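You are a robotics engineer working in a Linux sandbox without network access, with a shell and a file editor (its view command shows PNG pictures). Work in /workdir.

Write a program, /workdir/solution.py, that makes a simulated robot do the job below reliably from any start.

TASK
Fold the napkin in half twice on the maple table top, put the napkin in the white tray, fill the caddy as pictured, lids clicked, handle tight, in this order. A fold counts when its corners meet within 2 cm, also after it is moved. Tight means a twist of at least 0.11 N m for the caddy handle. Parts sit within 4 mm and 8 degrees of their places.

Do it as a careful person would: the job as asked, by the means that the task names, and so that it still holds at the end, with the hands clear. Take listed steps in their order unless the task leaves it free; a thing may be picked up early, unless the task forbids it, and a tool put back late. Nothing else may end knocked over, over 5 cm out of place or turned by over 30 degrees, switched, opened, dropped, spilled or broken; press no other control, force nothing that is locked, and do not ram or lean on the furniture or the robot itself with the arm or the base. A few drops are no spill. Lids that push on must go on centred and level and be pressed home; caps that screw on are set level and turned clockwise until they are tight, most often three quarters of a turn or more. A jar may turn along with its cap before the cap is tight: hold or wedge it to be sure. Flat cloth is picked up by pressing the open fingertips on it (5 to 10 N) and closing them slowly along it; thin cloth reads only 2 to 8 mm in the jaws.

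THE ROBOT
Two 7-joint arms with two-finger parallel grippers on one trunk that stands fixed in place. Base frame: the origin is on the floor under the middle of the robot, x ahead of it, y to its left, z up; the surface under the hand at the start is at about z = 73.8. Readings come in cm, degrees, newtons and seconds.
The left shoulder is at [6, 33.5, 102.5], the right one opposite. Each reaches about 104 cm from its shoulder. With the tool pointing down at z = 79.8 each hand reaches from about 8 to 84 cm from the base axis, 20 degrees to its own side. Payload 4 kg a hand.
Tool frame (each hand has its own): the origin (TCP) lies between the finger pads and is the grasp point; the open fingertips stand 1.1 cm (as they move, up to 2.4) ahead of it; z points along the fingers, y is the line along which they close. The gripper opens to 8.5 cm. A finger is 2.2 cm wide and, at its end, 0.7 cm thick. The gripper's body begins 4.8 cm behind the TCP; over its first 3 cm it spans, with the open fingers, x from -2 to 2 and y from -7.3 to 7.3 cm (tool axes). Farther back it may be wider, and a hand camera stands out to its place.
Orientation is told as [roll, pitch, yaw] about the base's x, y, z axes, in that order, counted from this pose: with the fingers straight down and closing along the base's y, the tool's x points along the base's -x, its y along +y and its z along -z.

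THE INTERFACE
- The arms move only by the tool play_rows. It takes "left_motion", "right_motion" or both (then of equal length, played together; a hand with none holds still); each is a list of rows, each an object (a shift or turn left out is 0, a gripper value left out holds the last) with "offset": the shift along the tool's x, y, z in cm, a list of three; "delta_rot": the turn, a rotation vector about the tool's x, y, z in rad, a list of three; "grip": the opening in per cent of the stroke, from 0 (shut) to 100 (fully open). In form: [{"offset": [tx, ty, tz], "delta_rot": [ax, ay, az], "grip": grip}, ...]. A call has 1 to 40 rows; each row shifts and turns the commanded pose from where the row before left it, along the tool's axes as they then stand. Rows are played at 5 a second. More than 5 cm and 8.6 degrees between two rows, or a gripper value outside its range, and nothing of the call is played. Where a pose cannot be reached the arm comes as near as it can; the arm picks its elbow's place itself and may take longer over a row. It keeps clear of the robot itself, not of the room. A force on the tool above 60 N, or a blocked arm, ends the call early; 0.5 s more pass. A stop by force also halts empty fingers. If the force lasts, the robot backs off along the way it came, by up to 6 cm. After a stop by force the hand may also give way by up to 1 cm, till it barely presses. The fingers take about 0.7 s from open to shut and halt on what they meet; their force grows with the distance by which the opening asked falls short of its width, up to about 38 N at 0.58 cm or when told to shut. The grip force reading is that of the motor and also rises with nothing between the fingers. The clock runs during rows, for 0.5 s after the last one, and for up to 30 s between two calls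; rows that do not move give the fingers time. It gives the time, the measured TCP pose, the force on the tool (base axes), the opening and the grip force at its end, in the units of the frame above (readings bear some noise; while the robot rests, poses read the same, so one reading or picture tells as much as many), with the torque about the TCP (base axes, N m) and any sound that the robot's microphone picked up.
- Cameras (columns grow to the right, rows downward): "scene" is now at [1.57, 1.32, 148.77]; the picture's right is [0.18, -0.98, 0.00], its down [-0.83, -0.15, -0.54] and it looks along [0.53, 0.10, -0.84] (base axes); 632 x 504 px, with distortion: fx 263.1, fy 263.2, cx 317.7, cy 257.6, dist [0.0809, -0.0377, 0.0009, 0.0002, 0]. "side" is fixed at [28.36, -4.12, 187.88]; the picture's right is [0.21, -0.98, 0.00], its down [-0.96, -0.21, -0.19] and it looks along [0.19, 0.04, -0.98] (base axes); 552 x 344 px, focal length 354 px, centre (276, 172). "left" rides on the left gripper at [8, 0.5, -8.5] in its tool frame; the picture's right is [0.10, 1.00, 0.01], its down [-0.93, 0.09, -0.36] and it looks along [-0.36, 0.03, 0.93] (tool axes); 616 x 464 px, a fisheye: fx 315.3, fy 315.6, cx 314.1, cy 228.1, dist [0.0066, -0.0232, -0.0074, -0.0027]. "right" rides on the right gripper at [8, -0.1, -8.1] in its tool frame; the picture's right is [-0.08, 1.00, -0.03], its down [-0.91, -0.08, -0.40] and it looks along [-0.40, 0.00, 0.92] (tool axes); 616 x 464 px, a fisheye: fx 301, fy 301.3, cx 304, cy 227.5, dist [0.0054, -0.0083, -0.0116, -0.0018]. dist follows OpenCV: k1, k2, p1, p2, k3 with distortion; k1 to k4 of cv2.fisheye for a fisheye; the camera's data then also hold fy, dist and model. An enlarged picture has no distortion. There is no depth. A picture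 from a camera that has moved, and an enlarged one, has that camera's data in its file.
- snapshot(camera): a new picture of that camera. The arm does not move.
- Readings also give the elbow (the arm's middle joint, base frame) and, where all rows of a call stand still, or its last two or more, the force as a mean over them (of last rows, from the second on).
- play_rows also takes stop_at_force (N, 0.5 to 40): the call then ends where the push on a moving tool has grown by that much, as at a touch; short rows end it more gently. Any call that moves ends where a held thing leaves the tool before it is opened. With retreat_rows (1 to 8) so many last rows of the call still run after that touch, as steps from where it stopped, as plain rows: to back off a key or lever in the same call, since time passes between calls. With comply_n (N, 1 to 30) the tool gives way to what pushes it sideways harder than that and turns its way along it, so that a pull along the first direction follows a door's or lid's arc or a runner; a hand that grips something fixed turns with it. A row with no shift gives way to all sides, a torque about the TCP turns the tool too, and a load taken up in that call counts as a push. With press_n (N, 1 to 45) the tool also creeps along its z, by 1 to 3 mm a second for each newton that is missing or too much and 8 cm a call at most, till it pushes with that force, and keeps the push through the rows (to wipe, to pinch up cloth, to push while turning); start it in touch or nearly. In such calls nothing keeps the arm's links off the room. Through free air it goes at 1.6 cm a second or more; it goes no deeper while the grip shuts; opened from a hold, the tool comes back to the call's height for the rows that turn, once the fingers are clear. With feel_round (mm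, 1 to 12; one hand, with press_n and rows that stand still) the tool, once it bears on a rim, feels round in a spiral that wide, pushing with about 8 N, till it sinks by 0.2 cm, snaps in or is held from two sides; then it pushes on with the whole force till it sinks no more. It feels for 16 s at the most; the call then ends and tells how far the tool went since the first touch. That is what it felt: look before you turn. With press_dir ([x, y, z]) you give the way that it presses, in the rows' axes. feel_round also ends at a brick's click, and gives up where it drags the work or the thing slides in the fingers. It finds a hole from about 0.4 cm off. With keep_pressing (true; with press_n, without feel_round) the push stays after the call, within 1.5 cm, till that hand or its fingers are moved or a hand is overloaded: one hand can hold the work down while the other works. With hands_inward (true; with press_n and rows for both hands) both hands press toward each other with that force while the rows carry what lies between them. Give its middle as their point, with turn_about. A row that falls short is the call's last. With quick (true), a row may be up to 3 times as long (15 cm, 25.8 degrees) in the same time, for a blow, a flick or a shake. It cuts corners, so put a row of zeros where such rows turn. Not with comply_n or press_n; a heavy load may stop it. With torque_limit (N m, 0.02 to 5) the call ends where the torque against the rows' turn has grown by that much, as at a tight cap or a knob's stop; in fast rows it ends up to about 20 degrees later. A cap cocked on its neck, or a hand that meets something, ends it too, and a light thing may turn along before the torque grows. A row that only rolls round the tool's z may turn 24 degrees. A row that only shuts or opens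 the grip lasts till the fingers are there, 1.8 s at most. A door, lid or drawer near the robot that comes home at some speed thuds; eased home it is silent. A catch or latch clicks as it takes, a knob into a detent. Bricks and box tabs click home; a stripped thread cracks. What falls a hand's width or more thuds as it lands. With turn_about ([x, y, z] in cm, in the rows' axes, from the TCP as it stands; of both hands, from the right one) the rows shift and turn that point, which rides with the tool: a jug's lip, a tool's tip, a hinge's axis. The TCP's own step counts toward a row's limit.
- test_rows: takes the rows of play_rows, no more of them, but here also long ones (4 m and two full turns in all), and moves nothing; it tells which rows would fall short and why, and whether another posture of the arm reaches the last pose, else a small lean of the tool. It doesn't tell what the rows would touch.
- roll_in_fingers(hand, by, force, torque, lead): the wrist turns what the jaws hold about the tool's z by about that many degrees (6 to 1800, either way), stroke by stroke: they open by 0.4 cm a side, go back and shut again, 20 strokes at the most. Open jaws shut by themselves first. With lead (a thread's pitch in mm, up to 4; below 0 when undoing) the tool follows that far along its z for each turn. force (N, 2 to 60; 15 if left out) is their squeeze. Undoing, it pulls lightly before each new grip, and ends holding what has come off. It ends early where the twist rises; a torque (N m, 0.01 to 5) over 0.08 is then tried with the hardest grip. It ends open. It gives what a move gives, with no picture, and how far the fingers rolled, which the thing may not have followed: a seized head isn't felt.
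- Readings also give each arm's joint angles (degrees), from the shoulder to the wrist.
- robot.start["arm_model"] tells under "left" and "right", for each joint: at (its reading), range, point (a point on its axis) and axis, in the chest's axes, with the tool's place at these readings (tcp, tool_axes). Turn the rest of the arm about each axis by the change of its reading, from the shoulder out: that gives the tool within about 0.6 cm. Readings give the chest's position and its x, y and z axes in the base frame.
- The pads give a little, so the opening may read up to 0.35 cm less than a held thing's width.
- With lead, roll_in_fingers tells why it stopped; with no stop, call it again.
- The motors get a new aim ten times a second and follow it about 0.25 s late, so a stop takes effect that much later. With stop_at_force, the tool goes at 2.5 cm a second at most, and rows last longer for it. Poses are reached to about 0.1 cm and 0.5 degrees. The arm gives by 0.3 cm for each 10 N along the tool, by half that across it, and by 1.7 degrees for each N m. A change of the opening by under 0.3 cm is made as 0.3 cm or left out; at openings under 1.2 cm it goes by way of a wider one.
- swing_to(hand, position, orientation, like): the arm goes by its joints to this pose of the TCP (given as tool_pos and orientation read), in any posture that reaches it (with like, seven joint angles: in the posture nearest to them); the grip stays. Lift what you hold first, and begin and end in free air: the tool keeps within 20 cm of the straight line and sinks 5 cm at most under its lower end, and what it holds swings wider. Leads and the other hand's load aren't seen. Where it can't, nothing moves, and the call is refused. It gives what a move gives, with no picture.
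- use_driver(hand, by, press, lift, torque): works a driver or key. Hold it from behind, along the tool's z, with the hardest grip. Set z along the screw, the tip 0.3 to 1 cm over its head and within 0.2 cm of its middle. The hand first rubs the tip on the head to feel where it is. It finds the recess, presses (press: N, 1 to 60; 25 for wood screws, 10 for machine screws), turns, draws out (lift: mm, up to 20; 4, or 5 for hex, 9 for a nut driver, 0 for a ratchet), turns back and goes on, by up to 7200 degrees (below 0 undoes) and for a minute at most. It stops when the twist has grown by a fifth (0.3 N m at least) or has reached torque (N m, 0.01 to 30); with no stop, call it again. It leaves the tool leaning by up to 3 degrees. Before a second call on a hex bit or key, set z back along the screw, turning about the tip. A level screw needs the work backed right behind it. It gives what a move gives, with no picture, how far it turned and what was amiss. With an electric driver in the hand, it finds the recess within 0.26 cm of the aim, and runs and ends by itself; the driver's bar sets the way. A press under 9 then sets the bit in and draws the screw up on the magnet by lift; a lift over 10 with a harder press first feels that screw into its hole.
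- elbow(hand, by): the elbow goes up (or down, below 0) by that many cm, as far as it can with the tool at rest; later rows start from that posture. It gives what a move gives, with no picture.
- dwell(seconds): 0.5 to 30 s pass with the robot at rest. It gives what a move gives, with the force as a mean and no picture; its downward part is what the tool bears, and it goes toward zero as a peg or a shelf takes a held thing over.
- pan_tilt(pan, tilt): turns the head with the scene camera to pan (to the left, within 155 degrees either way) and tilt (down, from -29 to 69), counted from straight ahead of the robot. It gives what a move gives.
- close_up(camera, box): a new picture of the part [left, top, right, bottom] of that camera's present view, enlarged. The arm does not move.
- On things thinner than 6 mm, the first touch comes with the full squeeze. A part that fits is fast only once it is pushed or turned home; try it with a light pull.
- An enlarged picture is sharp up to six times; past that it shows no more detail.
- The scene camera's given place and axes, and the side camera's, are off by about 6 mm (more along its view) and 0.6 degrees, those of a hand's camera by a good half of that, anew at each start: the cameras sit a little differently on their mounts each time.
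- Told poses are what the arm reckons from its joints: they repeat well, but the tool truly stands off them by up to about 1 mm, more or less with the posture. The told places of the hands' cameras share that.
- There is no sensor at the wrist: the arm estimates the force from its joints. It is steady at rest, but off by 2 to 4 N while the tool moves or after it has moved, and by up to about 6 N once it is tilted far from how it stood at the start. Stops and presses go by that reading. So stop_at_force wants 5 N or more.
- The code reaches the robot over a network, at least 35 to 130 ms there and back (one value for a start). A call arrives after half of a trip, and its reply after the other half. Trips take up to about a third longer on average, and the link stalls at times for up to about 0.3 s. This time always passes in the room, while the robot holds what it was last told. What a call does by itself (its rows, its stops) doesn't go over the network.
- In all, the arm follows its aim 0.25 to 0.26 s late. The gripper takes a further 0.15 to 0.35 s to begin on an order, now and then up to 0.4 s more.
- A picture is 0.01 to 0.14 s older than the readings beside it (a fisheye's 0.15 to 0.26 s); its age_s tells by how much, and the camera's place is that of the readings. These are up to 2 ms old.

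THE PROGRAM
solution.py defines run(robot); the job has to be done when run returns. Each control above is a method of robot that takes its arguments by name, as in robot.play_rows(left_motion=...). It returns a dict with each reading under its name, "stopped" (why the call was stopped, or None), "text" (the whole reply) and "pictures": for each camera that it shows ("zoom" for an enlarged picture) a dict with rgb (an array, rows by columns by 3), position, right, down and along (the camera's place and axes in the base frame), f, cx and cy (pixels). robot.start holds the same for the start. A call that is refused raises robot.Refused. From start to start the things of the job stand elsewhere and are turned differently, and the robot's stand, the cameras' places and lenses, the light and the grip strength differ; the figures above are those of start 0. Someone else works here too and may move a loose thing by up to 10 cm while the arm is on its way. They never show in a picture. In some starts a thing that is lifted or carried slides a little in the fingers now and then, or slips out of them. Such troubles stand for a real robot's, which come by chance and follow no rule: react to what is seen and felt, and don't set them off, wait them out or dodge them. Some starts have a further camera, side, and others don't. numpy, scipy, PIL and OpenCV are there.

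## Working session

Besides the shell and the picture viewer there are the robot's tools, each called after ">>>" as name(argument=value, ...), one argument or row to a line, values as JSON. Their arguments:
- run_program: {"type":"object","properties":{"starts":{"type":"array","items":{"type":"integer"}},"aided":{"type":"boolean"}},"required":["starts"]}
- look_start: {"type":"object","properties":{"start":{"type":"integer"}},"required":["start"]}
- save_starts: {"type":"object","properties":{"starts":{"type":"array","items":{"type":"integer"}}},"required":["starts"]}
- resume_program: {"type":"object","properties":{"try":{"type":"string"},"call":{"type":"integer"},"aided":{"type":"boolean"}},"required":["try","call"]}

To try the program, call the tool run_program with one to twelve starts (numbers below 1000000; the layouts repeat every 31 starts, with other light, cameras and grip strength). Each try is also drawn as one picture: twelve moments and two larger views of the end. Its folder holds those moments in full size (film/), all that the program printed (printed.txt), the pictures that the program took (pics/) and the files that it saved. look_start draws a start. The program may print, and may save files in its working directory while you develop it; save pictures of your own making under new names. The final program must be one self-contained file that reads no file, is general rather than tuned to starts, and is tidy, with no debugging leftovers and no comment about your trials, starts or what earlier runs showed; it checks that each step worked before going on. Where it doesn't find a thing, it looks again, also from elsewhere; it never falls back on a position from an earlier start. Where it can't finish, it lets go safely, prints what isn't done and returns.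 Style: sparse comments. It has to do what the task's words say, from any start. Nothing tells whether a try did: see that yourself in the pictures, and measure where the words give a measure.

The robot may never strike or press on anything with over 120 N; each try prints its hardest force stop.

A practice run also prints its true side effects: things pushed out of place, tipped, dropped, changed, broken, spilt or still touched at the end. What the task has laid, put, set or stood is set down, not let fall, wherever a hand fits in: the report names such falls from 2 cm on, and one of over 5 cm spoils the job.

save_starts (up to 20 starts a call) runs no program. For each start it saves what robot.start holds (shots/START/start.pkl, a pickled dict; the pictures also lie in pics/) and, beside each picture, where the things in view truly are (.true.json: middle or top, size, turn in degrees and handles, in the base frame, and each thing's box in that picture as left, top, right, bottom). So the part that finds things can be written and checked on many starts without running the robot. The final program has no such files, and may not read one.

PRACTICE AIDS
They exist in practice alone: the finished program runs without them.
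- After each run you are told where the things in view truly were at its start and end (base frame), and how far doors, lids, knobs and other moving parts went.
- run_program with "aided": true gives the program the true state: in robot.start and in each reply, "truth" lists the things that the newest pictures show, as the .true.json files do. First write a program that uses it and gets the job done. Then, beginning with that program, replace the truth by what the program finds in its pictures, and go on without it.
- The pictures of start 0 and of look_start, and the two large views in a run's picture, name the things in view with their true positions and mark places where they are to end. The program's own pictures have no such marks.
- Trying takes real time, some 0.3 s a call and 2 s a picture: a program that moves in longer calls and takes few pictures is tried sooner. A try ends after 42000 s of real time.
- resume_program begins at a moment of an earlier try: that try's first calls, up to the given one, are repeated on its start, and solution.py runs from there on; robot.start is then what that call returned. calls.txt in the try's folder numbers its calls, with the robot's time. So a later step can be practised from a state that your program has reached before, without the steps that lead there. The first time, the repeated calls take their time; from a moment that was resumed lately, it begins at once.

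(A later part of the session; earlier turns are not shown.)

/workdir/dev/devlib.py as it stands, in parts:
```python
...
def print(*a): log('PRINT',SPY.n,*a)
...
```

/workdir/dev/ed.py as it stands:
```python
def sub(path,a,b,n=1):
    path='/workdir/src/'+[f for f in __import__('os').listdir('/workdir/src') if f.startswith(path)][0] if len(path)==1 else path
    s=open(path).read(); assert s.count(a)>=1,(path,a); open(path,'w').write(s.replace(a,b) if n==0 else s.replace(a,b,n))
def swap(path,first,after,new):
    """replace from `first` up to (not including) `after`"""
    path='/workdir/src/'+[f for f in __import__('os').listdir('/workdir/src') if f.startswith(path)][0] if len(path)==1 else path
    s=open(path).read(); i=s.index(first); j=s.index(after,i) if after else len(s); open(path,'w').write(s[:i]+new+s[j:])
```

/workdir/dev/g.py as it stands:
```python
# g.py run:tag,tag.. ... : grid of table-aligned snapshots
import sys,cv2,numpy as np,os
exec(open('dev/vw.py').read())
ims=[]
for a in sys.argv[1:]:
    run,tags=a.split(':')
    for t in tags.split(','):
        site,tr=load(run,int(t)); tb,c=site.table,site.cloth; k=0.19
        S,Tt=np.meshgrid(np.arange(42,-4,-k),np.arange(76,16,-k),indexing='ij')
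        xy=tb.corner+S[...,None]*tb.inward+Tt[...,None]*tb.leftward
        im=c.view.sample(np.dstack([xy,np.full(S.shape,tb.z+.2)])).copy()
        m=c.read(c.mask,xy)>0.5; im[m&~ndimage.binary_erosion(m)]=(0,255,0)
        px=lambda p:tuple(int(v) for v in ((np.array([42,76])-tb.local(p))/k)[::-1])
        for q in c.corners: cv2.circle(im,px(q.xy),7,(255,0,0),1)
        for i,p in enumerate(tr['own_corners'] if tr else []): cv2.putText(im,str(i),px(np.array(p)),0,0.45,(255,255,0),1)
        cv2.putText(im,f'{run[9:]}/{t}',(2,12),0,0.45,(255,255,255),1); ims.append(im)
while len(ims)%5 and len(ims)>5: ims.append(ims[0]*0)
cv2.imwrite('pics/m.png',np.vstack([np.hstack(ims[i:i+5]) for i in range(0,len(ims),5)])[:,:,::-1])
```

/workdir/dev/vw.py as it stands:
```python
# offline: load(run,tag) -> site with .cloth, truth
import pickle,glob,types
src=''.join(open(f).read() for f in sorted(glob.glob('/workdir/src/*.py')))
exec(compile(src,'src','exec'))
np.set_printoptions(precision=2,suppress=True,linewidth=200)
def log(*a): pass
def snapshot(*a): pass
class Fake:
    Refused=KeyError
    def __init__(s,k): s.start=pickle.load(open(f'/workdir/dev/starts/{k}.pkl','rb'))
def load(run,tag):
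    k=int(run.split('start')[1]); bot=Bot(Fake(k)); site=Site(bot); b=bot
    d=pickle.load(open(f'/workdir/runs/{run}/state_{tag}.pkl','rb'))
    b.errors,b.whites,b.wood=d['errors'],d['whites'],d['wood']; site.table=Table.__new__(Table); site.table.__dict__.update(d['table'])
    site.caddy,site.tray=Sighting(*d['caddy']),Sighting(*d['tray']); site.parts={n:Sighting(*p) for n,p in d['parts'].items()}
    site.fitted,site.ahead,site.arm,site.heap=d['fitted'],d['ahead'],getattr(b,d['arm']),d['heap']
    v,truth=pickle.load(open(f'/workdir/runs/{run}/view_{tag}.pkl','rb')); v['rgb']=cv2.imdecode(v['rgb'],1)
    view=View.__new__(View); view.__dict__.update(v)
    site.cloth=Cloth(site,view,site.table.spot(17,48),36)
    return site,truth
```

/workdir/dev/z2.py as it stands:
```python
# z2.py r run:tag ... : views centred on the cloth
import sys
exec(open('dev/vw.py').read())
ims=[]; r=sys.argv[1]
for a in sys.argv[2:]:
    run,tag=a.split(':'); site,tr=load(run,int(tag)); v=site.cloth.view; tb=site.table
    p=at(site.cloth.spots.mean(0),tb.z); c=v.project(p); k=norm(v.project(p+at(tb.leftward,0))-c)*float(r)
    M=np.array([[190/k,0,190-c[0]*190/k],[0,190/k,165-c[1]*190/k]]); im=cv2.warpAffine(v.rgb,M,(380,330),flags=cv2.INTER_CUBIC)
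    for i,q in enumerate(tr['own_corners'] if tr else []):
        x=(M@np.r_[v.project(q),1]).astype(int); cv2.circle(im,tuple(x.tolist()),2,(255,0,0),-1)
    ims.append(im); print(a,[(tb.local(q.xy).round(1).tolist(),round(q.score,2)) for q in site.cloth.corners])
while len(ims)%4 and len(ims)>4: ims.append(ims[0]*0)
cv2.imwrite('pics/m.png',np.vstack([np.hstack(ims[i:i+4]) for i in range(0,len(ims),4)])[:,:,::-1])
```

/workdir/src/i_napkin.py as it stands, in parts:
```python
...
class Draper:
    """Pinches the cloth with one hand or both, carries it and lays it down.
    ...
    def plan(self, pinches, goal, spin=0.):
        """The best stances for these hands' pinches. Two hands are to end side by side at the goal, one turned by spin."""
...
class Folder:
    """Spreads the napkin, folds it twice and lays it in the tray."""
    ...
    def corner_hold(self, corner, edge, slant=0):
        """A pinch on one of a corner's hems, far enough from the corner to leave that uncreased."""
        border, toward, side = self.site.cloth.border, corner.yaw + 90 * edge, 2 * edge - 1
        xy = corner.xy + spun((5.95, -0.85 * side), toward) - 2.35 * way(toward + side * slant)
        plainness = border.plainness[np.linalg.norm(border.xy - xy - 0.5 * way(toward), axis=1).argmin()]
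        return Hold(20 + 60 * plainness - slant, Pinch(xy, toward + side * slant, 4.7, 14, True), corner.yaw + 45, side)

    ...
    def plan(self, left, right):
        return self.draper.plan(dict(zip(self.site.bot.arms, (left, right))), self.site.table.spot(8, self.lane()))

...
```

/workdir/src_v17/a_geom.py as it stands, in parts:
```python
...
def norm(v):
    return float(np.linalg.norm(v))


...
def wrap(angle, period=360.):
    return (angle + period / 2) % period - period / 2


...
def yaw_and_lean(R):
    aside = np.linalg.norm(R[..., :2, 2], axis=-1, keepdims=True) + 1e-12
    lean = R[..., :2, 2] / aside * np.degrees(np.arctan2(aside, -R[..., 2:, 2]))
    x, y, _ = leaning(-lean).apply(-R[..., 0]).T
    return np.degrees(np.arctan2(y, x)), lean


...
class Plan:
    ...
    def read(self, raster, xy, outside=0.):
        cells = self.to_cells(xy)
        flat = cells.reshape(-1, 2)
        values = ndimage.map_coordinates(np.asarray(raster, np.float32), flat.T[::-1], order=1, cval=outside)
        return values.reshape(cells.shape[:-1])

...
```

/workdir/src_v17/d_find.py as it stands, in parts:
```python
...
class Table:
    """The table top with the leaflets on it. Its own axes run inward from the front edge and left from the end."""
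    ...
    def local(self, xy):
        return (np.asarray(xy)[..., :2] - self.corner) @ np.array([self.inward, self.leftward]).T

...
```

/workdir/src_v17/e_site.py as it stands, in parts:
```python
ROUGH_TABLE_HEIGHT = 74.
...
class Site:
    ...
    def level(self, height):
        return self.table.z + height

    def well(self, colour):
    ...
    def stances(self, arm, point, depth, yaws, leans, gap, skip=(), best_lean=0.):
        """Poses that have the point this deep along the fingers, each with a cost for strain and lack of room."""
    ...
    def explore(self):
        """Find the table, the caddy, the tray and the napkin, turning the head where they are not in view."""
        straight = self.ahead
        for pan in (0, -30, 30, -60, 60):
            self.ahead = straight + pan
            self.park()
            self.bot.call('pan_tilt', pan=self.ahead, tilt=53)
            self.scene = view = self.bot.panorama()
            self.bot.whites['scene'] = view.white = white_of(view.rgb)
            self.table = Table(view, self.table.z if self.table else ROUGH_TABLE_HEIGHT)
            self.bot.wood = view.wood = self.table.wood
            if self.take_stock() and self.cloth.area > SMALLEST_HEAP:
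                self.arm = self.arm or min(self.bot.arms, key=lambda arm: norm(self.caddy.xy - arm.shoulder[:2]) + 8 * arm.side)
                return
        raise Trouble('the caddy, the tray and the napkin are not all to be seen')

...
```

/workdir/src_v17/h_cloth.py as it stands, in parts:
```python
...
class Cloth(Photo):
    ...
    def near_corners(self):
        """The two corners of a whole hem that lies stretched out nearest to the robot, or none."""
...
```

```bash
cd /workdir && cat > /tmp/e.py <<'E'
exec(open('dev/ed.py').read())
sub('e',"        return self.table.z + height\n","        return (self.table.z if self.table else ROUGH_TABLE_HEIGHT) + height\n")
sub('e',"Table(view, self.table.z if self.table else ROUGH_TABLE_HEIGHT)","Table(view, self.level(0))")
E
python3 /tmp/e.py; for r in 131 153; do grep -E "^NAP|^  (beneath|taken|over)|^arc|^carried|PRINT" runs/148_start$r/log.txt | grep -m1 -B5 -A1 "^  over" | cut -c1-120; done; grep -h "^  taken" runs/148*/log.txt | awk '{print ($8<1?$8:$9)}' | tr '\n' ' '; grep -h "^arc" runs/148*/log.txt | tr -d ' ' | sed 's/\.0//g' | tr '\n' ' '; python3 dev/z2.py 16 148_start131:13 148_start131:14 148_start131:15 148_start153:18 148_start153:19 148_start153:20 148_start138:15 148_start138:16 > /dev/null
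```

```text
NAP 13 call 214 0.51 2.5,19.5,0.2 -2.5,49.8,-1.0 -2.5,50.2,-1.7 2.1,19.6,-0.0 near [0.5 0.8 0.8 0.5] spread 31.2
  beneath 2.5,19.5,0.2 -2.7,49.6,1.0 -2.9,50.0,1.1 2.1,19.6,-0.0 g 6.03 6.01 call 221
  taken -1.6,48.0,0.4: 2.6,19.4,0.2 -2.7,49.6,1.6 -2.9,49.9,1.7 2.2,19.5,-0.0 g 0.24 6.01 call 223
NAP 14 call 230 0.47 3.0,19.9,0.2 -1.8,50.0,2.3 -1.9,50.3,2.4 2.6,20.2,-0.0 near [0.5 0.3 0.3 0.5] spread 30.8
arc 8 [[-39.0, 17.0], [-56.0, -3.0]]
  over 2.9,20.2,0.1 1.6,23.9,6.6 1.9,23.7,7.0 2.5,20.4,-0.0 g 0.2 0.28 call 232
NAP 15 call 241 0.25 2.9,20.2,0.1 2.9,27.9,1.6 2.9,29.2,1.5 2.5,20.4,-0.0 near [0.5 1.3 1.3 0.5] spread 9.1
NAP 18 call 258 0.51 -2.3,68.8,-1.2 2.9,37.8,0.1 3.9,37.9,0.2 -2.5,68.5,0.3 near [1.5 1.  1.  1.5] spread 31.6
  beneath -2.6,68.6,0.9 2.9,37.8,0.1 3.9,37.9,0.2 -2.4,68.2,1.5 g 6.0 5.96 call 265
  taken -1.7,66.7,0.3: -2.7,68.8,1.4 2.9,37.8,0.1 3.9,37.9,0.2 -2.7,68.7,1.4 g 0.24 5.96 call 267
NAP 19 call 275 0.47 -1.6,69.3,2.1 3.1,38.6,0.1 4.1,38.8,0.2 -1.6,69.1,2.1 near [0.2 1.  1.  0.2] spread 31.1
arc 12 [[-29.0, 12.0], [-52.0, 2.0]]
  over 2.0,42.9,7.2 3.1,38.6,0.1 4.1,38.7,0.2 1.8,42.9,7.0 g 0.2 0.2 call 277
NAP 20 call 286 0.26
0.2 0.41 0.24 0.36 0.2 0.36 0.23 0.35 0.24 0.2 0.2 0.36 0.2 0.2 0.32 0.2 0.36 0.19 0.19 0.32 0.24 arc8[[-57,-3],[-39,16]] arc8[[-56,-8],[-40,15]] arc8[[-54,-3],[-38,19]] arc9[[-51,-2],[-34,20]] arc8[[-39,17],[-56,-3]] arc8[[-39,17],[-56,-3]] arc19[[-19,29],[-51,-2]] arc8[[-55,-3],[-38,17]] arc18[[-49,-2],[-19,20]] arc13[[-25,20],[-51,-2]] arc13[[-25,19],[-50,2]] arc12[[-29,12],[-52,2]] 
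```

View /workdir/pics/m.png

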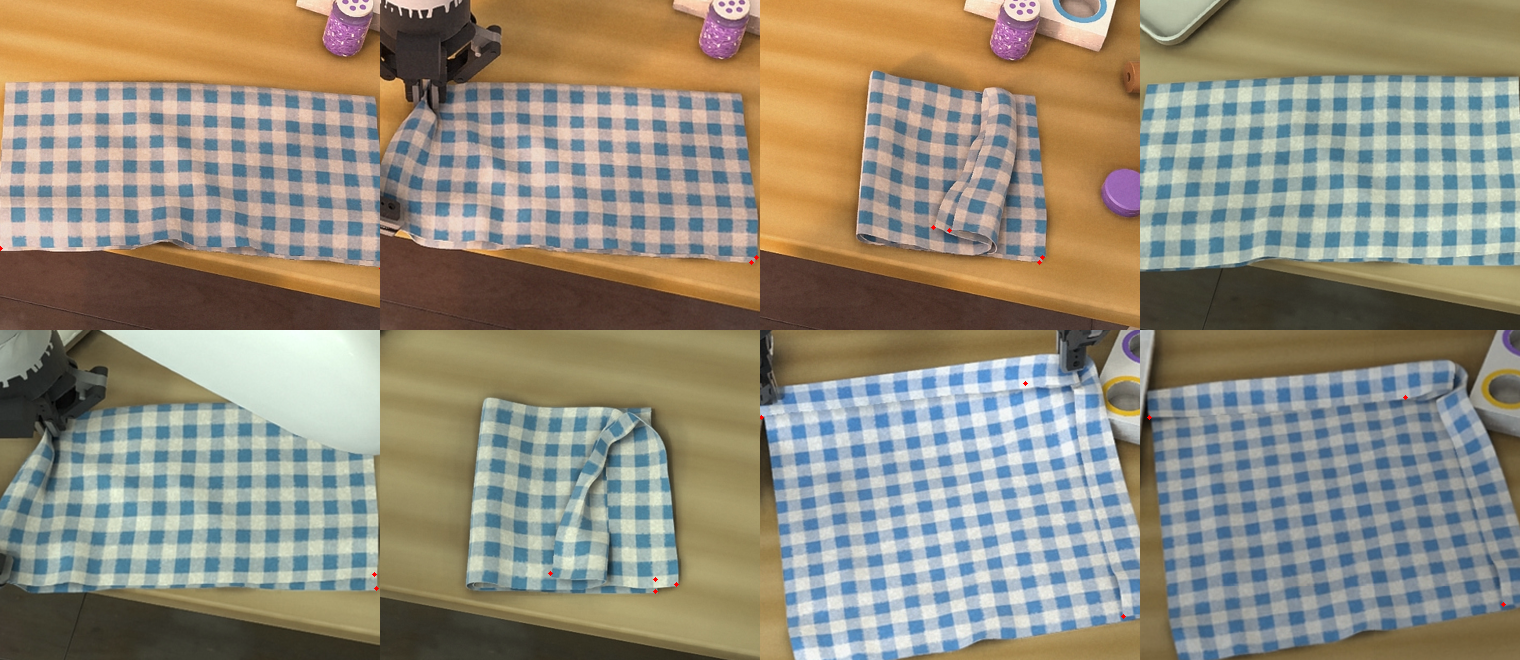

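```bash
cd /workdir && cat dev/vw.py | tail -22; cat > /tmp/a.py <<'E'
exec(open('dev/vw.py').read())
for run,tags in (('148_start146',(12,19,25,31,33,39,41)),('141_start22',(14,16)),('141_start30',(7,16,37))):
  for tag in tags:
    site,tr=load(run,tag); tb=site.table; F=Folder.__new__(Folder); F.site=site; F.draper=Draper(site); F.hems_taken=0
    cs=site.cloth.near_corners(); out=[]
    for sl in (0,15,30) if cs else ():
        p=[F.corner_hold(*x).pinch for x in zip(cs,(1,0),(0,sl))]; pl=F.plan(*p); out.append('%d:%d/%d'%(sl,pl.cost,norm(yaw_and_lean(pl.stances[site.bot.right].axes)[1])))
    print(run[-3:],tag,'sh',tb.local(site.bot.right.shoulder).round(),[(tb.local(c.xy).round(1).tolist(),round(wrap(c.yaw-tb.yaw,90))) for c in cs],*out)
E
python3 /tmp/a.py; python3 dev/g.py 148_start146:10,12,19,25,31,32,39,40
```

```text
# offline: load(run,tag) -> site with .cloth, truth
import pickle,glob,types
src=''.join(open(f).read() for f in sorted(glob.glob('/workdir/src/*.py')))
exec(compile(src,'src','exec'))
np.set_printoptions(precision=2,suppress=True,linewidth=200)
def log(*a): pass
def snapshot(*a): pass
class Fake:
    Refused=KeyError
    def __init__(s,k): s.start=pickle.load(open(f'/workdir/dev/starts/{k}.pkl','rb'))
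def load(run,tag):
    k=int(run.split('start')[1]); bot=Bot(Fake(k)); site=Site(bot); b=bot
    d=pickle.load(open(f'/workdir/runs/{run}/state_{tag}.pkl','rb'))
    b.errors,b.whites,b.wood=d['errors'],d['whites'],d['wood']; site.table=Table.__new__(Table); site.table.__dict__.update(d['table'])
    site.caddy,site.tray=Sighting(*d['caddy']),Sighting(*d['tray']); site.parts={n:Sighting(*p) for n,p in d['parts'].items()}
    site.fitted,site.ahead,site.arm,site.heap=d['fitted'],d['ahead'],getattr(b,d['arm']),d['heap']
    v,truth=pickle.load(open(f'/workdir/runs/{run}/view_{tag}.pkl','rb')); v['rgb']=cv2.imdecode(v['rgb'],1)
    view=View.__new__(View); view.__dict__.update(v)
    site.cloth=Cloth(site,view,site.table.spot(17,48),36)
    return site,truth
146 12 sh [-69.  21.] [([2.2, 57.1], 3), ([7.2, 25.6], 9)] 0:833/9 15:785/9 30:378/49
146 19 sh [-69.  21.] [([2.2, 55.9], 7), ([7.1, 24.4], 5)] 0:843/4 15:873/14 30:256/49
146 25 sh [-69.  21.] [([2.4, 56.1], 7), ([6.2, 24.8], 5)] 0:754/4 15:706/24 30:158/49
146 31 sh [-69.  21.] [([2.1, 57.2], 7), ([4.7, 25.4], 5)] 0:617/0 15:428/24 30:48/49
146 33 sh [-69.  21.] [([3.6, 57.0], 3), ([7.2, 25.4], 5)] 0:858/0 15:758/24 30:168/49
146 39 sh [-69.  21.] [([2.2, 57.3], 3), ([5.0, 25.5], 5)] 0:648/0 15:434/34 30:57/44
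146 41 sh [-69.  21.] [([5.5, 56.7], 7), ([9.9, 25.0], 5)] 0:1104/4 15:1087/14 30:583/49
t22 14 sh [-69.  21.] [([2.3, 59.5], 3), ([4.7, 27.3], 1)] 0:619/9 15:279/34 30:39/34
t22 16 sh [-69.  21.] [([4.1, 57.7], 3), ([5.9, 25.2], 9)] 0:694/9 15:649/9 30:183/49
t30 7 sh [-63.  20.] [([2.4, 59.7], -1), ([4.2, 27.7], 5)] 0:113/4 15:36/24 30:25/9
t30 16 sh [-63.  20.] [([2.2, 60.7], -1), ([2.6, 28.8], -3)] 0:35/19 15:24/9 30:20/4
t30 37 sh [-63.  20.] [([5.4, 62.6], -13), ([2.0, 30.8], -7)] 0:28/9 15:25/4 30:23/4
```

View /workdir/pics/m.png

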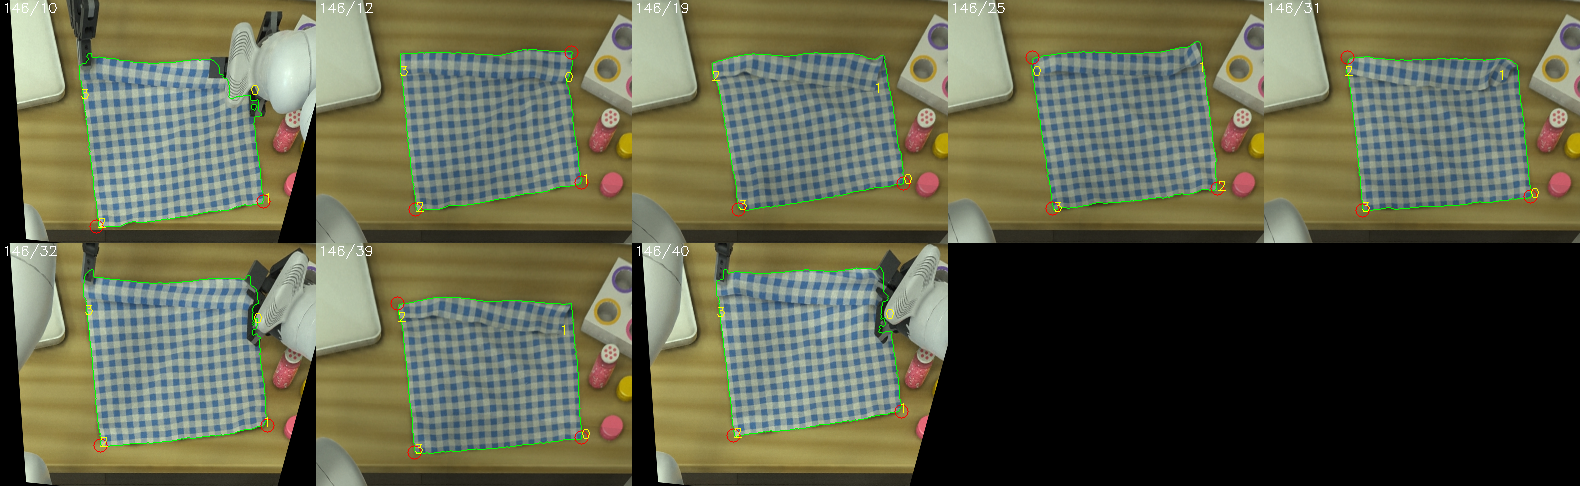

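```bash
cd /workdir && ls && wc -l src/* && cat dev/mk.sh dev/final.sh && cat dev/t3.py && cat dev/devlib.py
```

```text
__pycache__
dev
pics
runs
shots
solution.py
src
src_v10
src_v11
src_v12
src_v13
src_v14
src_v15
src_v16
src_v17
src_v6
src_v7
src_v8
src_v9
start0
   184 src/a_geom.py
   214 src/b_robot.py
   163 src/c_sight.py
   256 src/d_find.py
   373 src/e_site.py
   290 src/f_parts.py
   203 src/g_caddy.py
   145 src/h_cloth.py
  1002 src/i_napkin.py
    29 src/j_main.py
  2859 total
#!/bin/bash
# mk.sh exp.py : library + dev helpers + experiment -> solution.py
cd /workdir; cat src/*.py dev/devlib.py "$@" > solution.py; python3 -m py_compile solution.py
#!/bin/bash
cd /workdir; cat src/*.py | grep -v '# DEV$' > solution.py; python3 -m py_compile solution.py; wc solution.py
@guarded
def run(bot):
    P['cap']=1200
    site=Site(bot)
    site.explore(); site.feel_table(); site.calibrate(); check(site); snapshot(site)
    p=Picker(site); F=Folder(p); log('lane',F.lane())
    try: F.fold_away(); log('NAPKIN DONE',SPY.now)
    except Trouble as t: log('NAPKIN FAILED',t); return
    keep(bot.zoom('scene',at(site.tray.xy,site.table.z),17))
    try: Assembly(p).build()
    finally: verdict(site); keep(bot.zoom('scene',at(site.caddy.xy,site.table.z+3),12))


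# ---- dev helpers ----
import time, pickle, os, re
_LOG = open('log.txt', 'w', buffering=1)
np.set_printoptions(precision=2, suppress=True, linewidth=200)
def log(*a): _LOG.write(' '.join(map(str,a))+'\n')
def print(*a): log('PRINT',SPY.n,*a)
class Spy:
    def __init__(s, robot):
        s._r = robot; s.Refused = robot.Refused; s.n = 0; s.t0 = time.time(); s.truth = {}
        s.resumed = None
        s.start = robot.start
        if 'arm_model' not in robot.start or robot.start.get('time_s', 1) > 0:
            k = int(re.search(r'start(\d+)', os.getcwd()).group(1))
            s.start = pickle.load(open(f'/workdir/dev/starts/{k}.pkl', 'rb')); s.resumed = robot.start
        else:
            k = int(re.search(r'start(\d+)', os.getcwd()).group(1))
            pickle.dump(dict(robot.start), open(f'/workdir/dev/starts/{k}.pkl', 'wb'))
        s.k = k; s.begin = s.now = robot.start.get('time_s', 0)
        for t in (s.start.get('truth') or []) + (robot.start.get('truth') or []): s.truth[t['name']] = t
    def over(s): return s.now > s.begin + P.get('cap', 600)
    def __getattr__(s, name):
        def f(**kw):
            t = time.time(); s.n += 1
            try: o = getattr(s._r, name)(**kw)
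            except s.Refused as e:
                log(f'  #{s.n} {name} REFUSED {e}'); raise
            if s.resumed is not None and not s.begin: s.begin = o.get('time_s', 0)
            s.now = o.get('time_s', s.now)
            for th in o.get('truth') or []: s.truth[th['name']] = th
            hs = [h for h in ('left', 'right') if h + '_motion' in kw or kw.get('hand') == h]
            ex = ' '.join(f"{h[0].upper()} {o[h+'_tool_pos']} {o[h+'_orientation']} F{o[h+'_force']} g{o[h+'_finger_gap']} j{[round(x) for x in o[h+'_joint angles']]}" for h in hs if h + '_tool_pos' in o)
            opt = {k: v for k, v in kw.items() if 'motion' not in k and k not in ('hand', 'position', 'orientation', 'like')}
            log(f"  #{s.n} {name} {opt or ''} r{time.time()-t:.1f} t{o.get('time_s','')} {ex} {(o.get('stopped') or '')[:150]}")
            return o
        return f
def dev_bot(robot):
    global SPY
    SPY = Spy(robot); bot = Bot(SPY)
    if SPY.resumed is not None:
        bot.state.update(SPY.resumed)
        if 'left_tool_pos' not in SPY.resumed: bot.wait(0.5)
        bot.look('scene')
    return bot
def nap(tag=''):
    n = SPY.truth.get('napkin')
    if n: log('NAP', tag, n['own_corners'], 'open', n['lies_open'], 'top', n['top_z'], {k: v for k, v in n.items() if k not in ('own_corners', 'lies_open', 'top_z', 'box', 'name', 'corners')})
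    return n and np.array(n['own_corners'])

FS=[]
_fi=Folder.__init__
def _finit(s,p): _fi(s,p); FS[:]=[s]
Folder.__init__=_finit
def checkpoint(site,tag):
    """state for resume_program"""
    b=site.bot; plain=lambda s:s and tuple(s)
    d=dict(errors=b.errors,whites=b.whites,wood=b.wood,table=dict(site.table.__dict__),caddy=plain(site.caddy),tray=plain(site.tray),parts={n:tuple(p) for n,p in site.parts.items()},
           fitted=site.fitted,ahead=site.ahead,arm=site.arm.name,heap=site.heap,n=SPY.n,F=[(f.folds,f.place and (f.place.arm.name,f.place.corner,f.place.yaw+90*f.place.arm.side),f.corners_toward) for f in FS])
    pickle.dump(d,open(f'state_{tag}.pkl','wb'))
def restore(site,path):
    d=pickle.load(open(path,'rb')); b=site.bot
    b.errors,b.whites,b.wood=d['errors'],d['whites'],d['wood']; site.table=Table.__new__(Table); site.table.__dict__.update(d['table'])
    site.caddy,site.tray=Sighting(*d['caddy']),Sighting(*d['tray']); site.parts={n:Sighting(*p) for n,p in d['parts'].items()}
    site.fitted,site.ahead,site.arm,site.heap=d['fitted'],d['ahead'],getattr(b,d['arm']),d['heap']; SPY.n+=d['n']
def check(site):
    T=SPY.truth
    nm=lambda n:'caddy handle' if n[1]=='wooden' else n[1]+(' sprinkle shaker' if n[0].endswith('shaker') else ' shaker lid')
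    if T: log('CHECK z %.2f'%(site.table.z-T['maple table top']['top'][2]),len(site.parts),np.array([norm(p.xy-T[nm(n)]['centre'][:2]) for n,p in site.parts.items() if nm(n) in T]))
def guarded(f):
    def run(robot):
        try: f(dev_bot(robot))
        except Exception:
            import traceback; log(traceback.format_exc())
    return run
SHOTS=[0]
def snapshot(site):
    """table-aligned top view with mask outline and corners"""
    tb,c=site.table,site.cloth; k=0.14
    S,Tt=np.meshgrid(np.arange(42,-4,-k),np.arange(80,20,-k),indexing='ij')
    xy=tb.corner+S[...,None]*tb.inward+Tt[...,None]*tb.leftward
    im=c.view.sample(np.dstack([xy,np.full(S.shape,tb.z+.2)])).copy()
    m=c.read(c.mask,xy)>0.5; im[m&~ndimage.binary_erosion(m)]=(0,255,0)
    px=lambda p:tuple(int(v) for v in ((np.array([42,80])-tb.local(p))/k)[::-1])
    for q in c.corners: cv2.circle(im,px(q.xy),7,(255,0,0),1)
    n=SPY.truth.get('napkin')
    if n:
        cs=np.array(n['own_corners'])
        for i,p in enumerate(cs): cv2.putText(im,str(i),px(p),0,0.45,(255,255,0),1)
        D=np.linalg.norm(cs[:,None]-cs,axis=2)
        log('NAP',SHOTS[0],'call',SPY.n,n['lies_open'],*((' '.join('%.1f,%.1f,%.1f'%(*tb.local(p),p[2]-tb.z) for p in cs),'near',np.sort(D,1)[:,1].round(1),'spread %.1f'%D.max()) if np.sort(D,1)[:,1].max()<6 else ()))
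    cv2.imwrite(f'pics/9{SHOTS[0]:02d}.png',im[:,:,::-1]); checkpoint(site,SHOTS[0]); dump(site,SHOTS[0]); SHOTS[0]+=1
def dump(site,tag):
    d=dict(site.cloth.view.__dict__); d['rgb']=cv2.imencode('.jpg',d['rgb'],[cv2.IMWRITE_JPEG_QUALITY,98,cv2.IMWRITE_JPEG_SAMPLING_FACTOR,cv2.IMWRITE_JPEG_SAMPLING_FACTOR_444])[1]
    pickle.dump((d,SPY.truth.get('napkin')),open(f'view_{tag}.pkl','wb'))
def resumed(bot,run,tag):
    site=Site(bot); restore(site,f'/workdir/runs/{run}/state_{tag}.pkl'); site.survey(); SHOTS[0]=10*(tag//10+1)
    F=Folder(Picker(site))
    for f in pickle.load(open(f'/workdir/runs/{run}/state_{tag}.pkl','rb')).get('F',[]):
        F.foldings=1; F.folds,F.corners_toward=f[0],f[2]; F.place=f[1] and Turner(F.draper,getattr(bot,f[1][0]),*f[1][1:])
    return site,F
def hanging(site,tag='HANG',arms=None):
    if not SPY.truth: return
    b=site.bot; tb=site.table; m=np.mean([a.tip for a in arms or b.arms],0); keep(b.zoom('scene',m-7*UP,16))
    log(tag,' '.join('%.1f,%.1f,%.1f'%(*(tb.local(p)-tb.local(m)),p[2]-m[2]) for p in np.array(SPY.truth['napkin']['own_corners'])))

import json
P={}
def params(**d):
    q=json.load(open('/workdir/dev/queue.json')); P.update(d)
    if q: P.update(q[0]); log('PARAMS',q[0]); json.dump(q[1:],open('/workdir/dev/queue.json','w'))
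KEPT=[0]
def keep(view,flip=False):
    cv2.imwrite(f'pics/k{KEPT[0]:02d}.png',view.rgb[::-1,::-1,::-1] if flip else view.rgb[:,:,::-1]); KEPT[0]+=1
def lag(site):
    if not P.get('lag'): return
    b=site.bot; b.wait(0.5); c=np.array(SPY.truth['napkin']['own_corners']); log(' lag',np.linalg.norm(c-b.right.tip,axis=1).round(1),b.left.gap,b.right.gap)
def lag2(site,tag=''):
    b=site.bot; b.wait(0.5); c=site.table.local(np.array(SPY.truth['napkin']['own_corners']))
    log(' ',tag,'len %.1f lag %.1f %.1f across %.1f %.1f s %.1f %.1f mid %.1f'%(c[0,1]-c[1,1],c[3,1]-c[0,1],c[1,1]-c[2,1],c[3,0]-c[0,0],c[2,0]-c[1,0],c[0,0],c[1,0],c[:,1].mean()-site.table.local(b.right.tip)[1]),b.left.gap,b.right.gap)
def ridge(site):
    if SPY.truth: keep(site.bot.zoom('scene',(site.bot.left.tip+site.bot.right.tip)/2,14))
def corners(site,tag=''):
    if not SPY.truth: return
    site.bot.look('scene'); tb=site.table
    log(' ',tag,' '.join('%.1f,%.1f,%.1f'%(*tb.local(p),p[2]-tb.z) for p in np.array(SPY.truth['napkin']['own_corners'])),'g',site.bot.left.gap,site.bot.right.gap,'call',SPY.n)
def verdict(site):
    if not SPY.truth: return
    site.park(); site.bot.look('scene'); T=SPY.truth; c=T['sprinkle caddy']; z=T['maple table top']['top'][2]; c0=[t for t in SPY.start['truth'] if t['name']=='sprinkle caddy'][0]
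    f=lambda n,xy:'%.2f/%.1f'%(norm(np.array(T[n]['centre'][:2])-xy),T[n]['centre'][2]-z) if n in T else '?'
    yaw=site.caddy.yaw+wrap(c['yaw']-site.caddy.yaw,90); w=lambda k:np.array(c['centre'][:2])+spun(WELLS[k],yaw)
    log('END caddy %.1f %d'%(norm(np.subtract(c['centre'],c0['centre'])),wrap(c['yaw']-c0['yaw'])),'H',f('caddy handle',c['centre'][:2]),'S',*[f(k+' sprinkle shaker',w(k)) for k in WELLS],'L',*[f(k+' shaker lid',w(k)) for k in WELLS])
def corner_zoom(site):
    return
    if not SPY.truth: return
    c=np.array(SPY.truth['napkin']['own_corners']); v=site.bot.zoom('scene',c.mean(0),5); keep(v)
    d=dict(v.__dict__); d['rgb']=cv2.imencode('.png',d['rgb'])[1]; pickle.dump((d,c),open(f'corner_{SHOTS[0]-1}.pkl','wb'))
def in_hand(site,arm):
    if not SPY.truth: return
    c=np.array(SPY.truth['napkin']['own_corners']); y,l=yaw_and_lean(arm.axes)
    if norm(c.mean(0)-arm.tip)<5: log('  inhand',' '.join('%.1f,%.1f,%.1f'%tuple(p) for p in (c-arm.tip)@arm.axes),'spread %.1f'%np.linalg.norm(c[:,None]-c,axis=2).max(),'yaw %d lean %d h %.1f g %.2f'%(y,norm(l),arm.tip[2]-site.table.z,arm.gap))
```

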